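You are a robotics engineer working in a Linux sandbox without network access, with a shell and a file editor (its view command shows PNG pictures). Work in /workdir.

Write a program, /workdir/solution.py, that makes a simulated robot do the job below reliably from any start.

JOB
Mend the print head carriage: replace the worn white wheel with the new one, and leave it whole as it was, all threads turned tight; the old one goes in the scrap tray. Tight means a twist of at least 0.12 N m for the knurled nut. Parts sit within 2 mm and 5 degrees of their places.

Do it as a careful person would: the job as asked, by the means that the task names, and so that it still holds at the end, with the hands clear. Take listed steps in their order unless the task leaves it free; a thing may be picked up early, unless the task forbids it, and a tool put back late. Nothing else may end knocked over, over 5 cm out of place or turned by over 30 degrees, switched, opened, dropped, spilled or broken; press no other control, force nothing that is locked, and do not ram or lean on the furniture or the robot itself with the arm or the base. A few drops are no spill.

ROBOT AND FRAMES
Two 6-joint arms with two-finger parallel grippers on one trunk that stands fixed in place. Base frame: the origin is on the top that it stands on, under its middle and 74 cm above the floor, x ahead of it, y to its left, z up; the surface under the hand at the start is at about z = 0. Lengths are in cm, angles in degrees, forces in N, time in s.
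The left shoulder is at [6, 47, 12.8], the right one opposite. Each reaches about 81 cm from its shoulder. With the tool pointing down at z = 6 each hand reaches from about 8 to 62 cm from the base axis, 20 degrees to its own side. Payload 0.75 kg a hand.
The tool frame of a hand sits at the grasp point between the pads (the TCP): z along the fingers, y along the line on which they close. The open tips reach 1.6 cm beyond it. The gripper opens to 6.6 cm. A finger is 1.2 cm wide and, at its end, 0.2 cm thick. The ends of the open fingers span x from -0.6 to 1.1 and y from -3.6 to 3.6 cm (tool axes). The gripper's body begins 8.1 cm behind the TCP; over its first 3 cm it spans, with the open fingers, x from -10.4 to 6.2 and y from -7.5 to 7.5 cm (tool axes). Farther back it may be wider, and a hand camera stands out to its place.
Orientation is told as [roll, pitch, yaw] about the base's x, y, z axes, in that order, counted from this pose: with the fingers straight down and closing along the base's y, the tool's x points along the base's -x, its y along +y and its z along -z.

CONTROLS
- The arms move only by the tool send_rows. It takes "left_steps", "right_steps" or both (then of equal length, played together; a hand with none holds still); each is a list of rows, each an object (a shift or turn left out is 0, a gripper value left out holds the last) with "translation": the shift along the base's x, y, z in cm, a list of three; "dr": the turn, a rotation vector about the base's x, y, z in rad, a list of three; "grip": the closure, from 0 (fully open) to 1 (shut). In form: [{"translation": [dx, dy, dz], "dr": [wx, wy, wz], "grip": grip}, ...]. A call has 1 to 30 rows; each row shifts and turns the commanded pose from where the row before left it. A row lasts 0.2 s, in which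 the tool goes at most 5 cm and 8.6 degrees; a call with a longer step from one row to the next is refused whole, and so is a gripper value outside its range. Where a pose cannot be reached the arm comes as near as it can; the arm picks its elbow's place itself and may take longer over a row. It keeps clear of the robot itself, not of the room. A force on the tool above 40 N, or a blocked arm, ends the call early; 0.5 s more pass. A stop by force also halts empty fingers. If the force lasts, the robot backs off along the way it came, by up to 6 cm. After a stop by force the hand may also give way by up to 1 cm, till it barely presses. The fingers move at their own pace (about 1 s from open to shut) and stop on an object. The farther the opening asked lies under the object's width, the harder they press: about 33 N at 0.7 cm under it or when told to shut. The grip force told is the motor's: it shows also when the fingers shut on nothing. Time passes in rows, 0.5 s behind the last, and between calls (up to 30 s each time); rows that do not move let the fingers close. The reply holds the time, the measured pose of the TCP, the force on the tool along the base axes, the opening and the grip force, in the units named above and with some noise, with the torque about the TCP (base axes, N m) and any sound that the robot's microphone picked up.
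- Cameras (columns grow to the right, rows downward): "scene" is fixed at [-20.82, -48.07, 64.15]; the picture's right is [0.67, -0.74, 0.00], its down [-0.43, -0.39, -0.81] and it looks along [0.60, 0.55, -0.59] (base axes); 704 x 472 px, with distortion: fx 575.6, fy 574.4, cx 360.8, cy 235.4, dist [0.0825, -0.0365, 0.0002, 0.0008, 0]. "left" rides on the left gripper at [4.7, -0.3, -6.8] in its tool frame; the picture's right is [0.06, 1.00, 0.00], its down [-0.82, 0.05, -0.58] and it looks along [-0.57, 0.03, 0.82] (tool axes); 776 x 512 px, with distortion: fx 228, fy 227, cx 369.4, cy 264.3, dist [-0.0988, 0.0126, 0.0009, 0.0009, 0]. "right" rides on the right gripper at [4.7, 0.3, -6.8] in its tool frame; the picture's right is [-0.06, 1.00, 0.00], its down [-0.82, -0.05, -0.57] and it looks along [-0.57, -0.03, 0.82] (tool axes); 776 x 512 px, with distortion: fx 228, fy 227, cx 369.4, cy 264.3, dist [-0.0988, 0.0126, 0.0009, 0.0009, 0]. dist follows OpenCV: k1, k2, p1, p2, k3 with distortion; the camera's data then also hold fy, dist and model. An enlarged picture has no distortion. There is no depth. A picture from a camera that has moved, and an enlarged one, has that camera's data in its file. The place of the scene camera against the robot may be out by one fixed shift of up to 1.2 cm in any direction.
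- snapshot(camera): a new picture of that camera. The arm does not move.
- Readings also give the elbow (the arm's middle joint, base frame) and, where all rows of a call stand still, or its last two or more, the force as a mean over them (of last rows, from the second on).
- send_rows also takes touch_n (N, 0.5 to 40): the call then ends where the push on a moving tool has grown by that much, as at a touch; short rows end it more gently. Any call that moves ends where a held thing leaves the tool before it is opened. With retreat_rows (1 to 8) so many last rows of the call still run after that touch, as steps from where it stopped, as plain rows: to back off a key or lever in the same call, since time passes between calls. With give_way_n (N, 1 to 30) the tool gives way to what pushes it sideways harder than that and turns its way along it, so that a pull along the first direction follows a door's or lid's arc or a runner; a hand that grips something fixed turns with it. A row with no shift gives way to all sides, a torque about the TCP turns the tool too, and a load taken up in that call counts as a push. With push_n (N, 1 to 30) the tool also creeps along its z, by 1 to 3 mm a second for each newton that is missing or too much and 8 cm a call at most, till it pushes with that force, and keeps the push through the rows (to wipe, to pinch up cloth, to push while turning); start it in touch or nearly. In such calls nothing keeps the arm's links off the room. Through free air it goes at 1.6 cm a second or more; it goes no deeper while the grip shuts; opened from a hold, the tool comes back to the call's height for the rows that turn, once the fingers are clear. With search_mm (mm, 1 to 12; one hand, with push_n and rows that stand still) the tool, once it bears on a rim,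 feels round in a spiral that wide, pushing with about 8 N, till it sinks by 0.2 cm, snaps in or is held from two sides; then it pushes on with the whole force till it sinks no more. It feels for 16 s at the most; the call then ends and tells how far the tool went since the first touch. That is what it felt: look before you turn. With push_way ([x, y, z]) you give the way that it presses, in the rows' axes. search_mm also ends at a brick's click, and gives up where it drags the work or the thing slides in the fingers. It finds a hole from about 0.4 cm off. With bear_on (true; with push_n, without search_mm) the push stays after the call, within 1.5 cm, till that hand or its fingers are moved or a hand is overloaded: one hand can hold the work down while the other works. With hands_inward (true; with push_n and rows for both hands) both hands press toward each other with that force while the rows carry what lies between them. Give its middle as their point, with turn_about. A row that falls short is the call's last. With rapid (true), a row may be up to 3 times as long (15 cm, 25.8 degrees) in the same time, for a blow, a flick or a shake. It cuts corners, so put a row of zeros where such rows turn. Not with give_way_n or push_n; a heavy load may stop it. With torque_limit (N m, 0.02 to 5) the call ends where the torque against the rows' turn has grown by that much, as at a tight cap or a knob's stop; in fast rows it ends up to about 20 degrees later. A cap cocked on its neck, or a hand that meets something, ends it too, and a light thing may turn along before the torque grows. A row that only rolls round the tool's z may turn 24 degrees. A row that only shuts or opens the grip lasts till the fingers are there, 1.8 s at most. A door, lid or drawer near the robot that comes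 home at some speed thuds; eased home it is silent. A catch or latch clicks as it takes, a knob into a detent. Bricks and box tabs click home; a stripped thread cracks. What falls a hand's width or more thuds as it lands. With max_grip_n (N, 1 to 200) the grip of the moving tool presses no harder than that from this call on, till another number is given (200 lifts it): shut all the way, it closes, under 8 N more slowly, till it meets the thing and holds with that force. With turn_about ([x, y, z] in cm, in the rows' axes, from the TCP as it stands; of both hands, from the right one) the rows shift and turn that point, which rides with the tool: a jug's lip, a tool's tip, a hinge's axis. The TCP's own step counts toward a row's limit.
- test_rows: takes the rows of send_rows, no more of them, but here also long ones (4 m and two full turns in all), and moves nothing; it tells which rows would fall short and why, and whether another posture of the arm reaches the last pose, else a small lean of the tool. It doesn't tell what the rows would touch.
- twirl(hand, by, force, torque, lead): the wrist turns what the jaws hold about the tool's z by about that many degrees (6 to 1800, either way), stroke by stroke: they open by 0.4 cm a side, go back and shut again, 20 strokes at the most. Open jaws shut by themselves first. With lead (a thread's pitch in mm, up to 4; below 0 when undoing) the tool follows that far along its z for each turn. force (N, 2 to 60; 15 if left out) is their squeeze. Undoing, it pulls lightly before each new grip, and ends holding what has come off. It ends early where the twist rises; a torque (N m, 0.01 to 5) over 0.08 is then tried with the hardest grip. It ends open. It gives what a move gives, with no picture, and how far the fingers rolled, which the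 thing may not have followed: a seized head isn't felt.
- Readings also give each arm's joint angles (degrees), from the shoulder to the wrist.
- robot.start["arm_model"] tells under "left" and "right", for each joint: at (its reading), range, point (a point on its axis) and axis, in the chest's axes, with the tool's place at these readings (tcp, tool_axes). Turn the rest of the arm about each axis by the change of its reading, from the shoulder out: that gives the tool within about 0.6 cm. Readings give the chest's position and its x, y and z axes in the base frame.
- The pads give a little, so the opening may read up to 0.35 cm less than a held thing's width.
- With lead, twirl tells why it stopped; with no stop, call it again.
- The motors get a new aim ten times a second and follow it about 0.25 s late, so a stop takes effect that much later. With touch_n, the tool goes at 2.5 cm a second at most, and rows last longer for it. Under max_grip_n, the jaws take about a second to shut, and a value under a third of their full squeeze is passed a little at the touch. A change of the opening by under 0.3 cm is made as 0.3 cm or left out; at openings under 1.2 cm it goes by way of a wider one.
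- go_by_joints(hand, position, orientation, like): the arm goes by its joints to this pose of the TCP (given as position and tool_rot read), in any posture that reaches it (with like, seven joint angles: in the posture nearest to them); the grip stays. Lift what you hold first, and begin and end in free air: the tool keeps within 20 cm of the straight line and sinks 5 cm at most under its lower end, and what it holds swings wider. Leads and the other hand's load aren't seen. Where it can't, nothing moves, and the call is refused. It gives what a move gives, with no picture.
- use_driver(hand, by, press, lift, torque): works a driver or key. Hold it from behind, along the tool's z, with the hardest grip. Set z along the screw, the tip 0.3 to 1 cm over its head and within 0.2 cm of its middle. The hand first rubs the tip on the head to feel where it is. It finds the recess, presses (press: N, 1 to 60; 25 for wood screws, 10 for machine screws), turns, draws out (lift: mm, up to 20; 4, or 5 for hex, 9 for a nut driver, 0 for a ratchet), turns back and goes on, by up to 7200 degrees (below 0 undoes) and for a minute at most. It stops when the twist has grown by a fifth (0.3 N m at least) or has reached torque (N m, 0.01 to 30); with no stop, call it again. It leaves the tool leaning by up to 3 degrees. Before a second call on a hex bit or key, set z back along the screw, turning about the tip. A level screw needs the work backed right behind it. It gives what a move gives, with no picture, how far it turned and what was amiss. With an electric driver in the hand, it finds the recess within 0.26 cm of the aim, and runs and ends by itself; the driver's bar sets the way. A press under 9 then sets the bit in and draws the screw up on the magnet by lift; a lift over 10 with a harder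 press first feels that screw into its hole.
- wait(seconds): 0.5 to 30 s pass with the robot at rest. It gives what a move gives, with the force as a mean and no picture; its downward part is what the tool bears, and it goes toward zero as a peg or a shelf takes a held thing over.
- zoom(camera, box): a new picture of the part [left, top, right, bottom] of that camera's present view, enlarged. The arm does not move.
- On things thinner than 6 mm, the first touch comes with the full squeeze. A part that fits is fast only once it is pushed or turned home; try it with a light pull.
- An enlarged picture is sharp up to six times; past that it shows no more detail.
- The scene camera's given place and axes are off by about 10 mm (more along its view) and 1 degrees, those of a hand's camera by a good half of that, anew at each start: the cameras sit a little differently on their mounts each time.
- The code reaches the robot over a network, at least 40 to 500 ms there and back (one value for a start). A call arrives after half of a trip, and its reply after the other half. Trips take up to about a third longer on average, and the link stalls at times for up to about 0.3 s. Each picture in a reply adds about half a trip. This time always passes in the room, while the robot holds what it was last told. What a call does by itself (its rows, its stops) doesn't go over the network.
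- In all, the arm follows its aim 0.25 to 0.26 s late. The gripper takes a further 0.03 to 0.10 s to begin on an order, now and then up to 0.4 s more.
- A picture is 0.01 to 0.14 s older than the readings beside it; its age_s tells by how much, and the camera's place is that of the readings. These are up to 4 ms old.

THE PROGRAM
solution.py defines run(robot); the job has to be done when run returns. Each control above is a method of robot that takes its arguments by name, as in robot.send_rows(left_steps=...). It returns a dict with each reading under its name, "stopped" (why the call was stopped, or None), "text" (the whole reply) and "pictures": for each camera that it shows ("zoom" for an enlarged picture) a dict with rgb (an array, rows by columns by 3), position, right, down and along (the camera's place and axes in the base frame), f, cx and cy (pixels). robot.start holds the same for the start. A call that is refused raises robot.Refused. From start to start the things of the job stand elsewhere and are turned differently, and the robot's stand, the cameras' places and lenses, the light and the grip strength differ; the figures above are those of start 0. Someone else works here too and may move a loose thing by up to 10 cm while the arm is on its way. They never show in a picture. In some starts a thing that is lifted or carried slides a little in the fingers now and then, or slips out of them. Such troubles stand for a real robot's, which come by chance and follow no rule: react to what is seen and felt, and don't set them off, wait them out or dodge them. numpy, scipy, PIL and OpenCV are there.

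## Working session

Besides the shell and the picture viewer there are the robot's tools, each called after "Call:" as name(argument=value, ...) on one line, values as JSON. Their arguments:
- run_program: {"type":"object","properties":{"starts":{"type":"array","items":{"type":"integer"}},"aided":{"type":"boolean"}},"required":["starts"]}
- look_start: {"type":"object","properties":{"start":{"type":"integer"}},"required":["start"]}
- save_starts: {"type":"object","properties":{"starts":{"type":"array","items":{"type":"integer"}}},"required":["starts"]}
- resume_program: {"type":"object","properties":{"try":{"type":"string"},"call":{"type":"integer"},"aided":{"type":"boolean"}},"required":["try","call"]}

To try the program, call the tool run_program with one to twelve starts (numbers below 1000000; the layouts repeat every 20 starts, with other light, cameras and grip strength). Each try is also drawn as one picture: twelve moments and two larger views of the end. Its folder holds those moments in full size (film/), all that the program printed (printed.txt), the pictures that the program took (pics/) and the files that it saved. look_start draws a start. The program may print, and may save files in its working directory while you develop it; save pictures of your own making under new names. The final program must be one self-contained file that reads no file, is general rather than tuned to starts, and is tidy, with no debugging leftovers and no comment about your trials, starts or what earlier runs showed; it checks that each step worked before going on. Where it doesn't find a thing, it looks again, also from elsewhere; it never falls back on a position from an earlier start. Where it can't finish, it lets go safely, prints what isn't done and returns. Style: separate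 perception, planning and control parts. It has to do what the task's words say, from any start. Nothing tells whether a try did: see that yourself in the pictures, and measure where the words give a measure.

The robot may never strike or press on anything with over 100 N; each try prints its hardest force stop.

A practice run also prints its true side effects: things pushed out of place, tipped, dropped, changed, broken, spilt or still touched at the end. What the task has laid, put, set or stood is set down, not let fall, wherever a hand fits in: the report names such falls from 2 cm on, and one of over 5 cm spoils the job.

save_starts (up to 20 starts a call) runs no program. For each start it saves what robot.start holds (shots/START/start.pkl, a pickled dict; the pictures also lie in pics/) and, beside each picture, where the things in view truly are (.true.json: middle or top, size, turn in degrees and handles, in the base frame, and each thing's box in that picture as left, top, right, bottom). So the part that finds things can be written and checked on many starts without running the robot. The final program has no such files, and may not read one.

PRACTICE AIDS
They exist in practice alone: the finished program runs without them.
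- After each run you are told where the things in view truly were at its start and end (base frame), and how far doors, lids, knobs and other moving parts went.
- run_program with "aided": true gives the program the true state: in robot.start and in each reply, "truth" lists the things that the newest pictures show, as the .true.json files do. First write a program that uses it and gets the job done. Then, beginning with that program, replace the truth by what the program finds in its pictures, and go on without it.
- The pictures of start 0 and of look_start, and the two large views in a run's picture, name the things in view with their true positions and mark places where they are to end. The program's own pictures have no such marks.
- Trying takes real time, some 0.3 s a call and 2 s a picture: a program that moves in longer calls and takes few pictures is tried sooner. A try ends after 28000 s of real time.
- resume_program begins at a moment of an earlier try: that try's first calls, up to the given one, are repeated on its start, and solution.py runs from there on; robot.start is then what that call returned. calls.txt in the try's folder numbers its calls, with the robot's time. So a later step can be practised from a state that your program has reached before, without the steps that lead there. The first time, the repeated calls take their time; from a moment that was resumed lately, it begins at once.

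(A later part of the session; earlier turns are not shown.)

```bash
cd /workdir && cat src/20_fit.py src/25_find.py; cat dev/tight.py dev/t28.py dev/build.py
```

```text
# ----------------------------------------------------------------------------
# Perception: pictures and model fitting
# ----------------------------------------------------------------------------

class View:
    """A picture without distortion; `read` is its camera's pose by the readings."""

    def __init__(self, picture, gains=(1, 1, 1)):
        rgb, self.f = picture["rgb"], float(picture["f"])
        self.centre = np.array([picture["cx"], picture["cy"]], float)
        if picture.get("dist") is not None:
            cx, cy = self.centre
            lens = np.array([[self.f, 0, cx], [0, picture["fy"], cy], [0, 0, 1]])
            plain = np.array([[self.f, 0, cx], [0, self.f, cy], [0, 0, 1]])
            rgb = cv2.undistort(rgb, lens, np.array(picture["dist"], float), None, plain)
        self.rgb = rgb * np.array(gains, np.float32)
        self.size = np.array(rgb.shape[1::-1])
        #DEV
        self.marks = []
        #END
        axes = np.array([picture["right"], picture["down"], picture["along"]], float).T
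        self.read = make_pose(picture["position"], Rotation.from_matrix(axes).as_matrix())

    def pixels(self, points):
        """Pixels of points given in the camera's frame."""
        return self.centre + self.f * points[..., :2] / np.maximum(points[..., 2:], 1e-3)

    def rays(self, pixels):
        flat = (np.asarray(pixels, float) - self.centre) / self.f
        return np.concatenate([flat, np.ones_like(flat[..., :1])], axis=-1)

    def holds(self, pixels, margin=0):
        return np.all((pixels >= margin) & (pixels <= self.size - 1 - margin), axis=-1)

    def colours(self, pixels):
        grid = np.asarray(pixels, np.float32)
        return cv2.remap(self.rgb, grid[..., 0], grid[..., 1], cv2.INTER_LINEAR,
                         borderMode=cv2.BORDER_REPLICATE)


def white_balance(view):
    """Gains that give the table, which fills the top of this view, its usual colour."""
    width, height = view.size
    table = np.median(view.rgb[:height // 3, width // 5:-width // 5].reshape(-1, 3), axis=0)
    gains = np.array(PAINT_COLOURS[TABLE]) / np.maximum(table, 1)
    return gains / gains.mean()


def tint(rgb):
    """Redness, yellowness and a damped brightness of colours."""
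    rgb = np.asarray(rgb, np.float32) + 6.0
    total = rgb.sum(axis=-1)
    return np.stack([(rgb[..., 0] - rgb[..., 1]) / total, (rgb[..., 1] - rgb[..., 2]) / total,
                     0.1 * np.log(total)], axis=-1)


PAINT_TINTS = tint([PAINT_COLOURS[paint] for paint in range(len(PAINT_COLOURS))])
EDGE_TRUST = 0.1


class Stage:
    """What a view would show of some solids, given in the camera's frame."""

    def __init__(self, view, solids):
        self.view = view
        self.items = [(solid, view.pixels(solid.corners)) for solid in solids if solid.corners[:, 2].min() > 0.1]

    def cast(self, pixels):
        """Paint and depth at these pixels."""
        paint, depth = np.full(len(pixels), TABLE), np.full(len(pixels), np.inf)
        rays = self.view.rays(pixels)
        for solid, flat in self.items:
            low, high = flat.min(axis=0), flat.max(axis=0)
            near = np.flatnonzero((pixels[:, 0] >= low[0]) & (pixels[:, 0] <= high[0])
                                  & (pixels[:, 1] >= low[1]) & (pixels[:, 1] <= high[1]))
            if not len(near):
                continue
            slope = rays[near] @ solid.faces[:, :3].T
            slope[slope == 0] = 1e-12
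            reach = -solid.faces[:, 3] / slope
            enter = np.where(slope < 0, reach, -np.inf).max(axis=1)
            leave = np.where(slope > 0, reach, np.inf).min(axis=1)
            hit = (enter < leave) & (enter < depth[near])
            paint[near[hit]], depth[near[hit]] = solid.paint, enter[hit]
        return paint, depth

    def outline(self, spacing, clear=2.5):
        """Visible points on the traced outlines where two paints meet.

        Gives the points, their outward normals in the picture, and the paints inside and outside."""
        found = [(np.zeros((0, 3)), np.zeros((0, 2)), np.zeros(0, int))]
        for solid, flat in self.items:
            if not solid.traced:
                continue
            ring = cv2.convexHull(flat.astype(np.float32), returnPoints=False)[:, 0]
            ring = np.append(ring, ring[0])
            steps = np.diff(flat[ring], axis=0)
            spans = np.linalg.norm(steps, axis=1) + 1e-9
            ends = np.cumsum(spans)
            at = np.arange(spacing / 2, ends[-1], max(spacing, ends[-1] / 1500))
            side = np.searchsorted(ends, at)
            rest = ((ends[side] - at) / spans[side])[:, None]
            points = solid.corners[ring[side]] * rest + solid.corners[ring[side + 1]] * (1 - rest)
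            normals = steps[side][:, ::-1] * [1, -1] / spans[side, None]
            found.append((points, normals, np.full(len(at), solid.paint)))
        columns = [np.concatenate(column) for column in zip(*found)]
        shown = self.view.holds(self.view.pixels(columns[0]), clear + 2)
        points, normals, inner = [column[shown] for column in columns]
        probes = self.view.pixels(points) + np.array([-clear, -0.6, 0.6, clear])[:, None, None] * normals
        paint, depth = [a.reshape(4, len(points)) for a in self.cast(probes.reshape(-1, 2))]
        good = ((paint[0] == inner) & (paint[1] == inner) & (paint[2] == paint[3])
                & (paint[2] != inner) & (paint[2] != UNKNOWN)
                & (np.abs(depth[1] - points[:, 2]) < 0.5) & (depth[2] > points[:, 2] - 0.1))
        return points[good], normals[good], inner[good], paint[2][good]


def find_edges(view, pixels, normals, inner, outer, reach):
    """Offsets along the normals to the nearest change between the two paints, and their weights."""
    width = 3
    along = np.arange(-reach - width - 1, reach + width + 2)
    lines = pixels[:, None] + along[None, :, None] * normals[:, None]
    tangents = (normals[:, ::-1] * [1, -1])[:, None]
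    rgb = sum(view.colours(lines + side * tangents) for side in (-1.5, 0, 1.5)) / 3
    wanted = PAINT_TINTS[inner] - PAINT_TINTS[outer]
    contrast = np.linalg.norm(wanted, axis=1)
    level = np.einsum("nlc,nc->nl", tint(rgb), wanted / contrast[:, None] ** 2)
    spots = np.arange(width + 1, len(along) - width - 1)
    step = sum(level[:, spots - k] - level[:, spots + k] for k in range(1, width + 1)) / width
    favour = 1 - 0.35 * (along[spots] / (reach + 1.0)) ** 2
    best = np.argmax(np.minimum(step, 0.6 + 0.3 * step) * favour, axis=1)
    rows = np.arange(len(pixels))
    strength = step[rows, best]
    window = rgb[rows[:, None], spots[best][:, None] + np.arange(-width - 1, width + 2)]
    change = window[:, :2].mean(axis=1) - window[:, -2:].mean(axis=1)
    slope = np.maximum(np.einsum("nlc,nc->nl", -np.diff(window, axis=1), change), 0) ** 2 + 1e-9
    middles = np.arange(-width - 0.5, width + 1)
    offsets = along[spots][best] + slope @ middles / slope.sum(axis=1)
    weights = np.clip((strength - 0.2) / 0.3, 0, 1)
    return offsets, weights * view.holds(pixels + offsets[:, None] * normals, width)


Fit = collections.namedtuple("Fit", "pose spread share count")


def fit_pose(view, solids, pose, leeway, others=(), search=0.15, spacing=4.0):
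    """Move a body, posed in the camera's frame, until its outline lies on the picture's edges.

    `leeway` is the expected error along and about the body's own axes (cm, degrees), and `search` how
    far aside edges are sought (cm). The result holds the pose, its covariance, and the share and
    number of outline points that lie on an edge."""
    scale = view.f / max(carry(pose, corners_of(solids))[:, 2].mean(), 3.0)
    widest, finest = np.clip(search * scale, 5, 40), max(3, 0.05 * scale)
    reaches = np.geomspace(widest, finest, 2 + int(2.5 * np.log(max(widest / finest, 1)))).round().astype(int)
    prior = np.diag(1 / (np.array(leeway, float) * [1, 1, 1, *np.radians([1, 1, 1])]) ** 2)
    hiding = placed(others, np.eye(4), traced=False)
    first, result = pose, Fit(pose, np.linalg.inv(prior), 0.0, 0)
    for reach in reaches:
        points, normals, inner, outer = Stage(view, placed(solids, pose) + hiding).outline(spacing)
        if len(points) < 8:
            return result._replace(share=0.0, count=0)
        offsets, weights = find_edges(view, view.pixels(points), normals, inner, outer, reach)
        pull = np.c_[normals, -(normals * points[:, :2]).sum(axis=1) / points[:, 2]] * view.f / points[:, 2:]
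        pull = pull @ pose[:3, :3]
        slope = np.c_[pull, np.cross(carry(inverse(pose), points), pull)]
        back = gap_between(np.eye(4), inverse(pose) @ first)
        step = np.zeros(6)
        for stage in range(8):
            misses = offsets - slope @ step
            trust = EDGE_TRUST * weights / (1 + (misses / max(0.7, 0.5 * reach * 0.7 ** stage)) ** 2)
            information = (slope.T * trust) @ slope + prior
            step = np.linalg.solve(information, (slope.T * trust) @ offsets + prior @ back)
        pose = pose @ make_pose(step[:3], turn(step[3:]))
        hits = (np.abs(offsets - slope @ step) < finest / 2) & (weights > 0.3)
        result = Fit(pose, np.linalg.inv(information), float(hits.mean()), int(hits.sum()))
    #DEV
    view.marks.append((view.pixels(points), normals, offsets, hits))
    #END
    return result


def fit_part(view, kind, pose, leeway, others, search, pivot=0.0):
    """Fit a part in whichever of its looks suits best; the leeway is about a point at the pivot's height."""
    lift = make_pose((0, 0, pivot))
    fit = max((fit_pose(view, placed(solids, inverse(lift)), pose @ lift, leeway, others, search)
               for solids in (kind.solids, kind.shaded) if solids), key=lambda fit: fit.count)
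    return fit._replace(pose=fit.pose @ inverse(lift))


def colour_classes(rgb):
    """Masks of the orange, teal and red pixels."""
    redness, yellowness, _ = np.moveaxis(tint(rgb), -1, 0)
    return {ORANGE: (yellowness > 0.135) & (redness > 0.15), TEAL: redness < -0.1,
            RED: (redness > 0.27) & (yellowness < 0.08)}


def centre_on_colours(view, solids, pose, others=(), reach=120, cell=6):
    """Swing a body about the camera until its coloured areas cover those of the picture."""
    grid = np.mgrid[0:view.size[1]:cell, 0:view.size[0]:cell][::-1].transpose(1, 2, 0).astype(float)
    paint = Stage(view, placed(solids, pose) + list(others)).cast(grid.reshape(-1, 2))[0].reshape(grid.shape[:2])
    seen, pad = colour_classes(view.rgb[::cell, ::cell]), reach // cell
    wanted = np.dstack([(paint == key) * gain for key, gain in ((ORANGE, 1), (TEAL, 2), (RED, 1))])
    shown = np.pad(np.dstack([seen[key] for key in (ORANGE, TEAL, RED)]) - 0.2, ((pad, pad), (pad, pad), (0, 0)))
    match = cv2.matchTemplate(shown.astype(np.float32), wanted.astype(np.float32), cv2.TM_CCORR)
    _, best, _, where = cv2.minMaxLoc(match)
    middle = carry(pose, corners_of(solids).mean(axis=0))
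    moved = view.rays(view.pixels(middle) + (np.array(where) - pad) * cell)
    swing = turn(np.cross(middle / length(middle), moved / length(moved)))
    return make_pose(rotation=swing) @ pose, best / max(wanted.sum(), 1)


def find_fingers(view, opening, guess):
    """Pose of the tool in the camera's frame, from the dark outline of its fingers."""
    solids = fingers(opening)
    points, normals, _, _ = Stage(view, placed(solids, guess)).outline(14)
    dark = np.clip(1.7 - view.rgb.max(axis=2) / 60, 0, 1)
    pose = guess
    for span, step in ((1.7, 0.17), (0.2, 0.04)):
        blur = max(2.0, 0.6 * step * view.f / length(guess[:3, 3]))
        smooth = cv2.GaussianBlur(dark, (0, 0), blur)
        ticks = np.arange(-span, span + step / 2, step)
        shifts = np.stack(np.meshgrid(ticks, ticks, ticks), axis=-1).reshape(-1, 3) + (pose - guess)[:3, 3]
        pixels = view.pixels(points + shifts[:, None])
        inside, outside = [cv2.remap(smooth, (pixels + side * 1.5 * blur * normals).astype(np.float32), None,
                                     cv2.INTER_LINEAR, borderMode=cv2.BORDER_REPLICATE) for side in (-1, 1)]
        pose = make_pose(shifts[np.argmax((inside - outside).sum(axis=1))]) @ guess
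    return fit_pose(view, solids, pose, (0.6, 0.6, 0.6, 0.5, 0.5, 0.5), search=0.13)



# ----------------------------------------------------------------------------
# Perception: finding things on the table
# ----------------------------------------------------------------------------

CELL = 0.2
GRID = np.mgrid[0:66:CELL, -50:50:CELL].transpose(1, 2, 0)
Patch = collections.namedtuple("Patch", "cells middle area shares whole")


def disc(radius):
    size = 2 * int(round(radius / CELL)) + 1
    return cv2.getStructuringElement(cv2.MORPH_ELLIPSE, (size, size))


def grow(mask, radius):
    return cv2.dilate(mask.astype(np.uint8), disc(radius)) > 0


def shrink(mask, radius):
    return cv2.erode(mask.astype(np.uint8), disc(radius)) > 0


class TopView:
    """A view laid out on a level plane, cell by cell of GRID; `hiding` are solids in the camera's frame."""

    def __init__(self, view, camera, height=0.0, hiding=()):
        self.view, self.camera, self.hiding = view, camera, list(hiding)
        local = carry(inverse(camera), np.dstack([GRID, np.full(GRID.shape[:2], height)]))
        pixels = view.pixels(local)
        self.seen = view.holds(pixels, 1) & (local[..., 2] > 1) & (np.linalg.norm(local, axis=-1) < 65)
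        cover = np.zeros(view.rgb.shape[:2], np.uint8)
        for _, flat in Stage(view, hiding).items:
            cv2.fillConvexPoly(cover, cv2.convexHull(flat.clip(-2e4, 2e4).astype(np.int32)), 1)
        grid = pixels.clip(-9, 9999).astype(np.float32)
        self.seen &= cv2.remap(cv2.dilate(cover, np.ones((5, 5))), grid, None, cv2.INTER_NEAREST) == 0
        rgb = cv2.remap(cv2.GaussianBlur(view.rgb, (0, 0), max(0.6, view.f / 700)), grid, None, cv2.INTER_LINEAR)
        tints, usual = tint(rgb), PAINT_TINTS[TABLE]
        woody = self.seen & (np.abs(tints[..., :2] - usual[:2]).max(axis=-1) < 0.04)
        if woody.sum() > 50:
            usual = np.median(tints[woody], axis=0)
        strength = (tints[..., :2] @ usual[:2]) / (usual[:2] @ usual[:2])
        aside = np.linalg.norm(tints[..., :2] - strength[..., None] * usual[:2], axis=-1)
        light = np.exp(10 * (tints[..., 2] - usual[2]))
        self.table = self.seen & (strength > 0.5) & (strength < 1.7) & (aside < 0.035) & (light > 0.42)
        self.paints = colour_classes(rgb)
        grey = np.linalg.norm(tints[..., :2], axis=-1) < 0.09
        self.paints[BLACK] = grey & (light < 0.6)
        self.paints[METAL] = grey & (light >= 0.6) & ~self.table

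    def patches(self, paint=None, gap=0.0):
        """Connected areas of one paint, or of anything that is not table."""
        mask = self.seen & (~self.table if paint is None else self.paints[paint])
        mask = shrink(grow(mask, gap), gap) if gap else grow(shrink(mask, CELL), CELL)
        count, labels, stats, _ = cv2.connectedComponentsWithStats(mask.astype(np.uint8))
        rim = grow(~self.seen, CELL)
        found = []
        for label in np.flatnonzero(stats[1:, cv2.CC_STAT_AREA] * CELL ** 2 > 1.2) + 1:
            cells = labels == label
            shares = {key: float(area[cells].mean()) for key, area in self.paints.items()}
            found.append(Patch(GRID[cells], GRID[cells].mean(axis=0), cells.sum() * CELL ** 2, shares,
                               not rim[cells].any()))
        return found


def rectangle_round(points):
    """Level pose of the smallest rectangle round points, with x along its long side, and its sides."""
    middle, sides, angle = cv2.minAreaRect(np.asarray(points, np.float32))
    return make_pose((*middle, 0), about_z(angle + 90 * (sides[1] > sides[0]))), sorted(sides, reverse=True)


def spot_cradle(top):
    """Places that show the cradle's orange next to the brace's teal, the best first."""
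    teal = GRID[top.paints[TEAL] & top.seen]
    found = []
    for patch in top.patches(ORANGE, gap=2.0):
        near = np.linalg.norm(teal - patch.middle, axis=1) < 13
        if patch.area > 25 and near.sum() * CELL ** 2 > 4:
            found.append((patch.area, tuple(rectangle_round(patch.cells)[0][:2, 3])))
    return [np.array(place) for _, place in sorted(found, reverse=True)]


def find_assembly(view, camera, solids, place, others):
    """Fit the whole assembly, whichever way it is turned, near a place on the table."""
    trials = [centre_on_colours(view, solids, inverse(camera) @ make_pose((*place, 0), about_z(yaw)), others, 180, 10)
              for yaw in range(0, 360, 15)]
    trials.sort(key=lambda trial: -trial[1])
    fits = [fit_pose(view, solids, pose, (3, 3, 3, 5, 5, 10), others, 1.0)
            for pose, _ in trials[:3]]
    return max(fits, key=lambda fit: fit.share)


def spot_tray(top):
    """Pose of the red tray, if most of its outline is in view."""
    for patch in top.patches(RED, gap=0.4):
        if 50 < patch.area < 150:
            guess = inverse(top.camera) @ rectangle_round(patch.cells)[0]
            fit = max((fit_pose(top.view, TRAY, guess @ make_pose(rotation=about_z(yaw)), (2, 2, 0.3, 1, 1, 15),
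                                top.hiding, 1.5, spacing=3.0) for yaw in (0, 90)), key=lambda fit: fit.count)
            if fit.share > 0.65 and 3.0 * fit.count * fit.pose[2, 3] / top.view.f > 22:
                pose = top.camera @ fit.pose
                return make_pose((*pose[:2, 3], 0), about_z(heading(pose)))
    return None


def spot_dark_discs(top):
    """Places where a wheel may lie, as seen from afar."""
    return [patch.middle for patch in top.patches(gap=0.4)
            if patch.whole and 2.0 < patch.area < 6.5 and patch.shares[BLACK] + patch.shares[METAL] > 0.45]


def spot_coloured(top, kind):
    """Places that show about as much of its colour as a kind of part has."""
    low, high = (1.6, 8.5) if kind.round else (8.0, 45.0)
    return [patch.middle for patch in top.patches(kind.paint, gap=0.4) if low < patch.area < high]


def spot_wheels(view, plane, radius, tyre, cell=0.05):
    """Points of a plane, posed in the camera's frame, that show the rings of a wheel's bearing; the best first."""
    grid = np.mgrid[-radius - 1:radius + 1:cell, -radius - 1:radius + 1:cell].transpose(1, 2, 0)
    pixels = view.pixels(carry(plane, np.dstack([grid, np.zeros(grid.shape[:2])]))).clip(-9, 9999)
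    light = cv2.GaussianBlur(np.log(view.colours(pixels).sum(axis=-1) + 18), (0, 0), 0.7)
    half = int(0.95 / cell)
    reach = np.linalg.norm(np.mgrid[-half:half + 1, -half:half + 1], axis=0) * cell
    pattern = np.full(reach.shape, tyre == METAL, np.float32)
    for ring, paint in RINGS[:-1]:
        pattern[reach < ring] = paint == METAL
    mask = ((reach > 0.3) & (reach < 0.95)).astype(np.float32)
    match = cv2.matchTemplate(light, cv2.GaussianBlur(pattern, (0, 0), 0.9), cv2.TM_CCOEFF_NORMED, mask=mask)
    match = np.nan_to_num(match, posinf=0, neginf=0) * view.holds(pixels[half:-half, half:-half], 5)
    peaks = np.argwhere((match > 0.55) & (match == cv2.dilate(match, np.ones((21, 21)))))
    return [grid[i + half, j + half] for i, j in sorted(peaks, key=lambda peak: -match[tuple(peak)])]


def resting_poses(kind, spot):
    """Poses in which a part may stand with its middle over this point."""
    if kind.round:
        return [make_pose(spot)]
    return [make_pose(spot, about_z(yaw)) @ make_pose((-1.3, 0, 0)) for yaw in range(0, 360, 20)]


def tyre_lightness(view, pose, others):
    """How light the tyre of a wheel, posed in the camera's frame, looks beside the table."""
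    points = carry(pose, np.concatenate([circle(1.07, 0.9), circle(WHEEL_RADIUS, 0.5)]))
    pixels = view.pixels(points)
    depth = Stage(view, placed(WHEEL, pose) + list(others)).cast(pixels)[1]
    pixels = pixels[view.holds(pixels) & (depth > points[:, 2] - 0.1)]
    if len(pixels) < 6:
        return 0.0
    return float(np.median(view.colours(pixels[None]).mean(axis=-1)) / np.percentile(view.rgb.mean(axis=-1), 70))
import sys,re
for d in sys.argv[1:]:
    cur=None; out=[]
    for l in open(d+'/notes.txt'):
        if '===' in l:
            if cur: 
                T=[x for x in cur if x[0]>30]; S=[x for x in cur if x[0]<=30]
                print(d[5:],name,'big',' '.join('%.2f'%x[1] for x in T),'| n',len(S),' '.join('%d:%.2f(x%.2f y%s t%s)'%x for x in S[-5:]),'z',z)
            cur=[] if 'tighten' in l else None; name=l.split('===')[1].strip()[-1]
        m=re.search(r' turn (-?\d+) twist (\S+) .*\) \[ ?(\S+) .*?(y(\S+) t(\d+)>)? *$',l)
        if m and cur is not None: cur.append((int(m[1]),float(m[2]),float(m[3]),m[5] and m[5][:-2],m[6]))
        m=re.search(r'seated nut.*\s(\S+) ?\] \S+$',l)
        if m: z=m[1]
import sys,re,numpy as np
for d in sys.argv[1:]:
    ins=[]; cur=None
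    for l in open(d+'/notes.txt'):
        w=l.split()
        if len(w)<3: continue
        if '===' in l:
            if cur: ins.append(cur)
            cur=None
            if 'put on' in l: cur=[w[-1][:2],0]
        if w[2]=='over': cur[1]+=1
        if w[2]=='held':
            g=np.array(l.split('[')[1].split(']')[0].split(),float); sh=float(l.split('[')[0].split()[-2])
            if np.abs(g[:3]).max()>2.2 or np.abs(g[3:]).max()>4 or sh<0.6: print('   ',d[-7:],l.strip()[:140])
        if w[2] in('caught','stop'): print('   ',d[-7:],l.strip()[:140])
        if w[2]=='inspect' and (w[3]=='failed' or float(w[4])<0.7 or float(w[-1])>0.2): print('   ',d[-7:],l.strip()[:140])
        if w[2]=='seated' and float(l.split('[')[0].split()[-2])<0.65: print('   ',d[-7:],l.strip()[:140])
        if w[2]=='examine' and w[3]!='failed' and float(l.split('[')[0].split()[-2])<0.65: print('   ',d[-7:],l.strip()[:140])
        if w[2]=='fingers' and float(w[4])<0.8: print('   ',d[-7:],l.strip()[:140])
    print(d[-7:],'insert tries',[i[1] for i in ins])
"""build.py final | build.py dev [extra.py]"""
import sys,glob,re
mode=sys.argv[1]
text=''.join(open(f).read() for f in sorted(glob.glob('/workdir/src/*.py')))
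if mode=='final':
    text=re.sub(r'(?ms)^[ ]*#DEV\n.*?^[ ]*#END\n','',text)
else:
    text+='\n'+open('/workdir/dev/hooks.py').read()
    for f in sys.argv[2:]: text+='\n'+open(f).read()
compile(text,'solution.py','exec')
open('/workdir/solution.py','w').write(text)
print(len(text.splitlines()),'lines')
```

```bash
cd /workdir && python3 dev/tight.py runs/019_start* | cut -c1-260; grep -n "turn " runs/019_start42/notes.txt | tail -32 | cut -c1-200
```

```text
019_start42 1 big 0.13 0.13 0.16 0.11 0.12 0.12 | n 19 17:0.15(x0.12 y130 t1) 17:0.15(x0.09 y112 t1) 17:0.25(x0.08 y95 t0) 7:0.28(x0.08 y88 t0) 7:0.29(x0.09 y80 t0) z -0.01
019_start42 2 big 0.10 0.11 0.14 0.11 0.10 0.13 | n 19 17:0.13(x0.05 y127 t0) 18:0.11(x0.06 y109 t0) 18:0.23(x0.04 y91 t0) 8:0.29(x0.04 y83 t0) 7:0.30(x0.08 y76 t0) z -0.01
019_start42 3 big 0.14 0.06 0.15 0.14 0.15 0.14 | n 25 8:0.20(x0.01 y-105 t0) 17:0.42(x-0.26 y-105 t0) 17:0.43(x0.09 y-105 t0) 7:0.39(x0.11 y-105 t0) 7:0.32(x0.13 y-105 t0) z -0.
019_start43 1 big 0.13 0.09 0.13 0.17 0.14 0.10 | n 22 17:0.24(x0.17 y-22 t0) 7:0.34(x0.17 y-28 t0) 17:0.29(x0.32 y-34 t0) 7:0.24(x0.33 y-34 t0) 7:0.32(x0.38 y-34 t0) z -0.01
019_start43 2 big 0.12 0.10 0.09 0.11 0.13 0.13 | n 22 17:0.36(x-0.00 y-105 t0) 7:0.27(x0.03 y-109 t0) 17:0.28(x0.12 y-109 t0) 7:0.48(x0.11 y-109 t0) 7:0.34(x0.09 y-109 t0) z -0.01
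019_start43 3 big 0.14 0.13 0.12 0.10 0.10 0.13 | n 28 7:0.31(x0.13 y-92 t0) 8:0.19(x0.09 y-92 t0) 17:0.37(x0.04 y-92 t0) 8:0.32(x0.10 y-92 t0) 8:0.24(x0.16 y-92 t0) z -0.01
019_start44 1 big 0.09 0.05 0.11 0.06 0.08 0.15 | n 24 17:0.32(x0.32 y-74 t0) 8:0.21(x0.36 y-74 t0) 17:0.39(x0.42 y-74 t0) 7:0.28(x0.47 y-74 t0) 7:0.23(x0.57 y-74 t0) z 0.03
019_start44 2 big 0.07 0.11 0.13 0.09 0.10 0.09 | n 25 7:0.37(x-0.18 y74 t0) 18:0.21(x0.26 y74 t0) 17:0.30(x0.54 y74 t0) 7:0.28(x0.66 y74 t0) 7:0.34(x0.78 y74 t0) z 0.01
019_start44 3 big 0.12 0.11 0.08 0.09 0.11 0.17 | n 22 18:0.21(x0.13 y101 t0) 15:0.36(x0.12 y88 t0) 17:0.38(x0.32 y85 t0) 7:0.25(x0.33 y85 t0) 7:0.27(x0.33 y85 t0) z -0.02
019_start46 1 big 0.10 0.20 0.18 0.06 0.12 0.15 | n 20 17:0.20(x0.17 y72 t0) 17:0.13(x0.13 y54 t1) 17:0.29(x0.13 y38 t1) 7:0.37(x0.14 y31 t1) 7:0.41(x0.15 y28 t0) z 0.06
019_start46 2 big 0.13 0.13 0.14 0.15 0.11 0.13 | n 22 17:0.24(x0.11 y2 t1) 18:0.24(x0.11 y-7 t0) 17:0.46(x0.13 y-16 t1) 7:0.42(x0.20 y-16 t1) 7:0.35(x0.25 y-16 t1) z -0.02
019_start46 3 big 0.13 0.13 0.11 0.12 0.12 0.11 | n 22 17:0.30(x0.12 y174 t0) 7:0.31(x0.10 y166 t0) 17:0.37(x0.21 y162 t0) 7:0.46(x0.28 y162 t0) 7:0.37(x0.35 y162 t0) z -0.02
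019_start47 1 big 0.15 0.10 0.10 0.12 0.12 0.09 | n 21 18:0.10(x-0.02 y-12 t2) 18:0.21(x-0.06 y-30 t1) 17:0.33(x0.26 y-47 t0) 8:0.30(x0.20 y-48 t0) 8:0.27(x0.23 y-48 t0) z -0.01
019_start47 2 big 0.16 0.18 0.13 0.17 0.14 0.11 | n 22 17:0.35(x0.16 y-45 t0) 7:0.40(x0.16 y-48 t0) 17:0.36(x0.17 y-48 t0) 7:0.43(x0.19 y-48 t0) 7:0.38(x0.22 y-48 t0) z -0.01
019_start47 3 big 0.12 0.12 0.12 0.11 0.14 0.11 | n 22 18:0.08(x0.03 y44 t1) 14:0.23(x0.07 y30 t0) 17:0.31(x0.15 y14 t0) 7:0.44(x0.10 y13 t0) 7:0.35(x-0.00 y13 t0) z -0.01
019_start48 1 big 0.17 0.14 0.11 0.16 0.11 0.12 | n 22 17:0.35(x0.22 y-30 t0) 7:0.43(x0.21 y-31 t0) 17:0.27(x0.26 y-31 t0) 7:0.47(x0.25 y-31 t0) 7:0.35(x0.28 y-31 t0) z 0.02
019_start48 2 big 0.19 0.16 0.16 0.15 0.14 0.13 | n 22 17:0.22(x0.13 y-74 t0) 11:0.32(x0.16 y-83 t0) 17:0.39(x0.13 y-91 t0) 7:0.30(x0.11 y-91 t0) 8:0.28(x0.11 y-91 t0) z 0.
019_start48 3 big 0.11 0.11 0.14 0.12 0.11 0.13 | n 22 18:0.15(x0.13 y86 t0) 11:0.15(x0.09 y76 t0) 17:0.24(x-0.02 y66 t0) 7:0.30(x-0.02 y61 t0) 7:0.35(x-0.04 y55 t0) z -0.02
019_start50 1 big 0.13 0.17 0.18 0.11 0.11 0.15 | n 49 8:0.29(x0.32 y73 t0) 8:0.21(x0.38 y73 t0) 17:0.38(x0.44 y73 t0) 7:0.29(x0.47 y73 t0) 8:0.26(x0.50 y73 t0) z -0.01
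019_start50 2 big 0.16 0.15 0.09 0.12 0.18 0.08 | n 22 18:0.16(x0.09 y173 t0) 12:0.28(x0.09 y161 t0) 17:0.33(x0.15 y147 t0) 7:0.24(x0.19 y147 t0) 7:0.31(x0.22 y147 t0) z 0.01
019_start50 3 big 0.13 0.12 0.13 0.15 0.14 0.11 | n 22 17:0.32(x0.17 y77 t0) 7:0.49(x0.18 y72 t0) 17:0.28(x0.29 y72 t0) 7:0.46(x0.21 y72 t0) 7:0.36(x0.16 y72 t0) z -0.01
019_start51 1 big 0.17 0.14 0.12 0.09 0.11 0.13 | n 30 8:0.32(x0.20 y119 t0) 8:0.10(x0.24 y120 t0) 17:0.36(x0.36 y119 t0) 7:0.30(x0.43 y119 t0) 8:0.26(x0.43 y119 t0) z -0.04
019_start51 2 big 0.13 0.12 0.11 0.15 0.15 0.14 | n 25 8:0.16(x-0.09 y89 t0) 17:0.38(x-0.25 y89 t0) 17:0.29(x0.12 y89 t0) 7:0.25(x0.07 y89 t0) 7:0.41(x-0.02 y89 t0) z -0.01
019_start51 3 big 0.12 0.11 0.15 0.10 0.11 0.10 | n 22 18:0.25(x0.04 y162 t0) 7:0.25(x0.04 y155 t0) 17:0.38(x0.08 y146 t0) 7:0.30(x0.08 y146 t0) 7:0.26(x0.08 y146 t0) z -0.
019_start53 1 big 0.10 0.13 0.10 0.08 0.08 0.14 | n 26 7:0.26(x0.28 y69 t0) 8:0.15(x0.33 y69 t0) 17:0.39(x0.55 y69 t0) 7:0.31(x0.67 y69 t0) 8:0.24(x0.64 y69 t0) z 0.
019_start53 2 big 0.11 0.13 0.06 0.12 0.12 0.10 | n 39 7:0.28(x0.21 y-52 t0) 8:0.22(x0.22 y-52 t0) 17:0.37(x0.34 y-52 t0) 7:0.23(x0.35 y-52 t0) 7:0.29(x0.35 y-52 t0) z -0.01
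019_start53 3 big 0.09 0.07 0.08 0.11 0.10 0.09 | n 19 18:0.10(x0.04 y-78 t1) 18:0.13(x-0.01 y-96 t1) 18:0.21(x-0.06 y-114 t1) 7:0.22(x-0.07 y-122 t1) 7:0.32(x-0.08 y-129 t1) z 0.02
019_start57 1 big 0.11 0.13 0.18 0.09 0.11 0.13 | n 22 18:0.25(x0.01 y77 t0) 7:0.41(x-0.01 y75 t0) 17:0.32(x0.34 y75 t0) 7:0.40(x0.46 y75 t0) 7:0.39(x0.52 y75 t0) z -0.01
019_start57 2 big 0.12 0.13 0.16 0.10 0.07 0.13 | n 25 7:0.33(x0.18 y44 t0) 8:0.21(x0.17 y44 t0) 17:0.39(x0.17 y44 t0) 7:0.36(x0.22 y44 t0) 7:0.26(x0.27 y44 t0) z -0.01
019_start57 3 big 0.09 0.10 0.09 0.11 0.12 0.13 | n 40 7:0.22(x0.67 y88 t0) 17:0.21(x0.91 y88 t0) 17:0.32(x0.10 y88 t0) 7:0.24(x0.09 y88 t0) 7:0.30(x0.03 y88 t0) z -0.01
019_start58 1 big 0.11 0.16 0.09 0.13 0.12 0.10 | n 37 8:0.17(x-0.11 y-12 t0) 18:0.21(x-0.31 y-12 t0) 17:0.41(x0.12 y-12 t0) 7:0.31(x0.09 y-12 t0) 8:0.23(x0.08 y-12 t0) z -0.01
019_start58 2 big 0.13 0.14 0.15 0.13 0.09 0.07 | n 22 17:0.30(x-0.02 y76 t0) 7:0.40(x0.02 y73 t0) 18:0.30(x0.21 y73 t0) 7:0.44(x0.22 y73 t0) 7:0.30(x0.31 y73 t0) z -0.02
019_start58 3 big 0.09 0.10 0.15 0.08 0.12 0.13 | n 22 18:0.32(x0.14 y49 t0) 7:0.42(x0.14 y44 t0) 17:0.29(x0.18 y44 t0) 7:0.41(x0.22 y44 t0) 7:0.39(x0.25 y44 t0) z -0.01
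019_start59 1 big 0.13 0.09 0.11 0.09 0.12 0.12 | n 22 17:0.19(x0.01 y105 t0) 11:0.25(x-0.03 y99 t0) 17:0.45(x0.14 y88 t0) 7:0.44(x0.13 y88 t0) 7:0.28(x0.12 y88 t0) z -0.03
019_start59 2 big 0.18 0.12 0.12 0.13 0.14 0.11 | n 21 18:0.19(x0.20 y40 t0) 17:0.29(x0.19 y23 t0) 17:0.39(x0.17 y19 t0) 7:0.40(x0.25 y19 t0) 7:0.33(x0.33 y19 t0) z -0.01
019_start59 3 big 0.17 0.16 0.15 0.14 0.13 0.13 | n 22 17:0.24(x0.29 y103 t2) 14:0.39(x0.25 y90 t2) 17:0.34(x0.19 y87 t0) 7:0.28(x0.18 y87 t0) 7:0.34(x0.16 y87 t0) z -0.03
316:647 1105s turn 7 twist 0.30 1.95 (2, array([0.16, 0.04, 1.17])) [0.08 0.05 1.13] <d nut [32.0, -7.6, 9.1] y76.0 t0> 
347:703 1191s turn 331 twist 0.14 1.98 (2, array([0.22, 0.01, 1.23])) [ 0.16 -0.02  1.2 ] <d nut [32.0, -2.3, 9.5] y-73.0 t0> 
350:709 1204s turn 331 twist 0.06 1.98 (1, array([ 0.22, -0.04,  1.26])) [ 0.21 -0.02  1.27] <d nut [32.0, -2.3, 9.4] y-44.0 t0> 
353:716 1219s turn 330 twist 0.15 1.98 (2, array([0.15, 0.  , 1.35])) [ 0.18 -0.04  1.35] <d nut [32.0, -2.4, 9.3] y-13.0 t0> 
356:724 1235s turn 332 twist 0.14 1.98 (3, array([0.1 , 0.05, 1.24])) [ 0.05 -0.02  1.28] <d nut [32.0, -2.3, 9.3] y16.0 t1> 
359:731 1250s turn 330 twist 0.15 1.98 (2, array([ 0.25, -0.  ,  1.27])) [ 0.2  -0.04  1.28] <d nut [32.0, -2.3, 9.2] y46.0 t1> 
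362:738 1264s turn 180 twist 0.14 1.98 (2, array([0.18, 0.02, 1.36])) [0.12 0.01 1.35] <d nut [32.0, -2.4, 9.1] y-134.0 t0> 
365:748 1279s turn 18 twist 0.15 1.98 (5, array([0.15, 0.02, 1.25])) [0.12 0.02 1.23] <d nut [32.0, -2.4, 9.1] y-152.0 t0> 
366:749 1281s turn 18 twist 0.11 1.98 (5, array([0.15, 0.02, 1.25])) [0.13 0.03 1.23] <d nut [32.0, -2.4, 9.1] y-169.0 t0> 
367:750 1283s turn 18 twist 0.11 1.98 (5, array([0.15, 0.02, 1.25])) [0.14 0.05 1.23] <d nut [32.0, -2.4, 9.1] y173.0 t0> 
368:751 1284s turn 18 twist 0.12 1.98 (5, array([0.15, 0.02, 1.25])) [0.15 0.02 1.24] <d nut [32.0, -2.4, 9.1] y156.0 t0> 
369:752 1286s turn 17 twist 0.09 1.98 (5, array([0.15, 0.02, 1.25])) [0.16 0.03 1.24] <d nut [32.0, -2.4, 9.1] y138.0 t0> 
370:753 1288s turn 18 twist 0.12 1.98 (5, array([0.15, 0.02, 1.25])) [0.15 0.03 1.24] <d nut [32.0, -2.4, 9.1] y121.0 t0> 
371:754 1290s turn 17 twist 0.16 1.98 (5, array([0.15, 0.02, 1.25])) [ 0.13 -0.01  1.27] <d nut [32.0, -2.4, 9.1] y103.0 t0> 
372:755 1292s turn 18 twist 0.08 1.98 (5, array([0.15, 0.02, 1.25])) [ 0.15 -0.02  1.24] <d nut [32.0, -2.4, 9.1] y86.0 t0> 
373:756 1293s turn 17 twist 0.13 1.98 (5, array([0.15, 0.02, 1.25])) [0.16 0.01 1.22] <d nut [32.0, -2.4, 9.1] y68.0 t0> 
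374:757 1295s turn 17 twist 0.14 1.98 (5, array([0.15, 0.02, 1.25])) [ 0.16 -0.01  1.23] <d nut [32.0, -2.4, 9.1] y51.0 t0> 
375:758 1297s turn 17 twist 0.14 1.98 (5, array([0.15, 0.02, 1.25])) [ 0.17 -0.08  1.23] <d nut [32.0, -2.4, 9.1] y33.0 t0> 
376:759 1299s turn 18 twist 0.13 1.98 (5, array([0.15, 0.02, 1.25])) [ 0.15 -0.12  1.24] <d nut [32.0, -2.3, 9.1] y16.0 t1> 
377:760 1300s turn 18 twist 0.16 1.98 (5, array([0.15, 0.02, 1.25])) [ 0.11 -0.18  1.26] <d nut [32.0, -2.3, 9.1] y-2.0 t1> 
378:761 1302s turn 18 twist 0.13 1.98 (5, array([0.15, 0.02, 1.25])) [ 0.03 -0.23  1.27] <d nut [32.0, -2.2, 9.1] y-19.0 t2> 
379:762 1304s turn 18 twist 0.16 1.98 (5, array([0.15, 0.02, 1.25])) [-0.05 -0.24  1.28] <d nut [32.0, -2.1, 9.1] y-37.0 t3> 
380:763 1306s turn 18 twist 0.14 1.98 (5, array([0.15, 0.02, 1.25])) [-0.15 -0.23  1.3 ] <d nut [32.0, -2.1, 9.1] y-54.0 t3> 
383:772 1320s turn 18 twist 0.16 1.95 (3, array([ 0.11, -0.03,  1.59])) [0.09 0.02 1.6 ] <d nut [32.0, -2.3, 9.1] y-74.0 t0> 
384:773 1322s turn 17 twist 0.24 1.95 (3, array([ 0.11, -0.03,  1.59])) [ 0.12 -0.01  1.61] <d nut [32.0, -2.4, 9.1] y-91.0 t0> 
385:774 1324s turn 17 twist 0.40 1.95 (3, array([ 0.11, -0.03,  1.59])) [ 0.09 -0.01  1.6 ] <d nut [32.0, -2.4, 9.1] y-105.0 t0> 
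386:775 1325s turn 7 twist 0.34 1.98 (3, array([ 0.11, -0.03,  1.59])) [ 0.05 -0.01  1.57] <d nut [32.0, -2.4, 9.1] y-105.0 t0> 
387:776 1327s turn 8 twist 0.20 1.95 (3, array([ 0.11, -0.03,  1.59])) [ 0.01 -0.01  1.56] <d nut [32.0, -2.4, 9.1] y-105.0 t0> 
388:777 1329s turn 17 twist 0.42 1.95 (3, array([ 0.11, -0.03,  1.59])) [-0.26  0.01  1.54] <d nut [32.0, -2.4, 9.1] y-105.0 t0> 
391:786 1341s turn 17 twist 0.43 1.95 (3, array([0.06, 0.04, 1.34])) [ 0.09 -0.02  1.34] <d nut [32.0, -2.4, 9.1] y-105.0 t0> 
392:787 1343s turn 7 twist 0.39 1.98 (3, array([0.06, 0.04, 1.34])) [ 0.11 -0.03  1.36] <d nut [32.0, -2.4, 9.1] y-105.0 t0> 
393:788 1344s turn 7 twist 0.32 1.98 (3, array([0.06, 0.04, 1.34])) [ 0.13 -0.04  1.36] <d nut [32.0, -2.4, 9.1] y-105.0 t0> 
```

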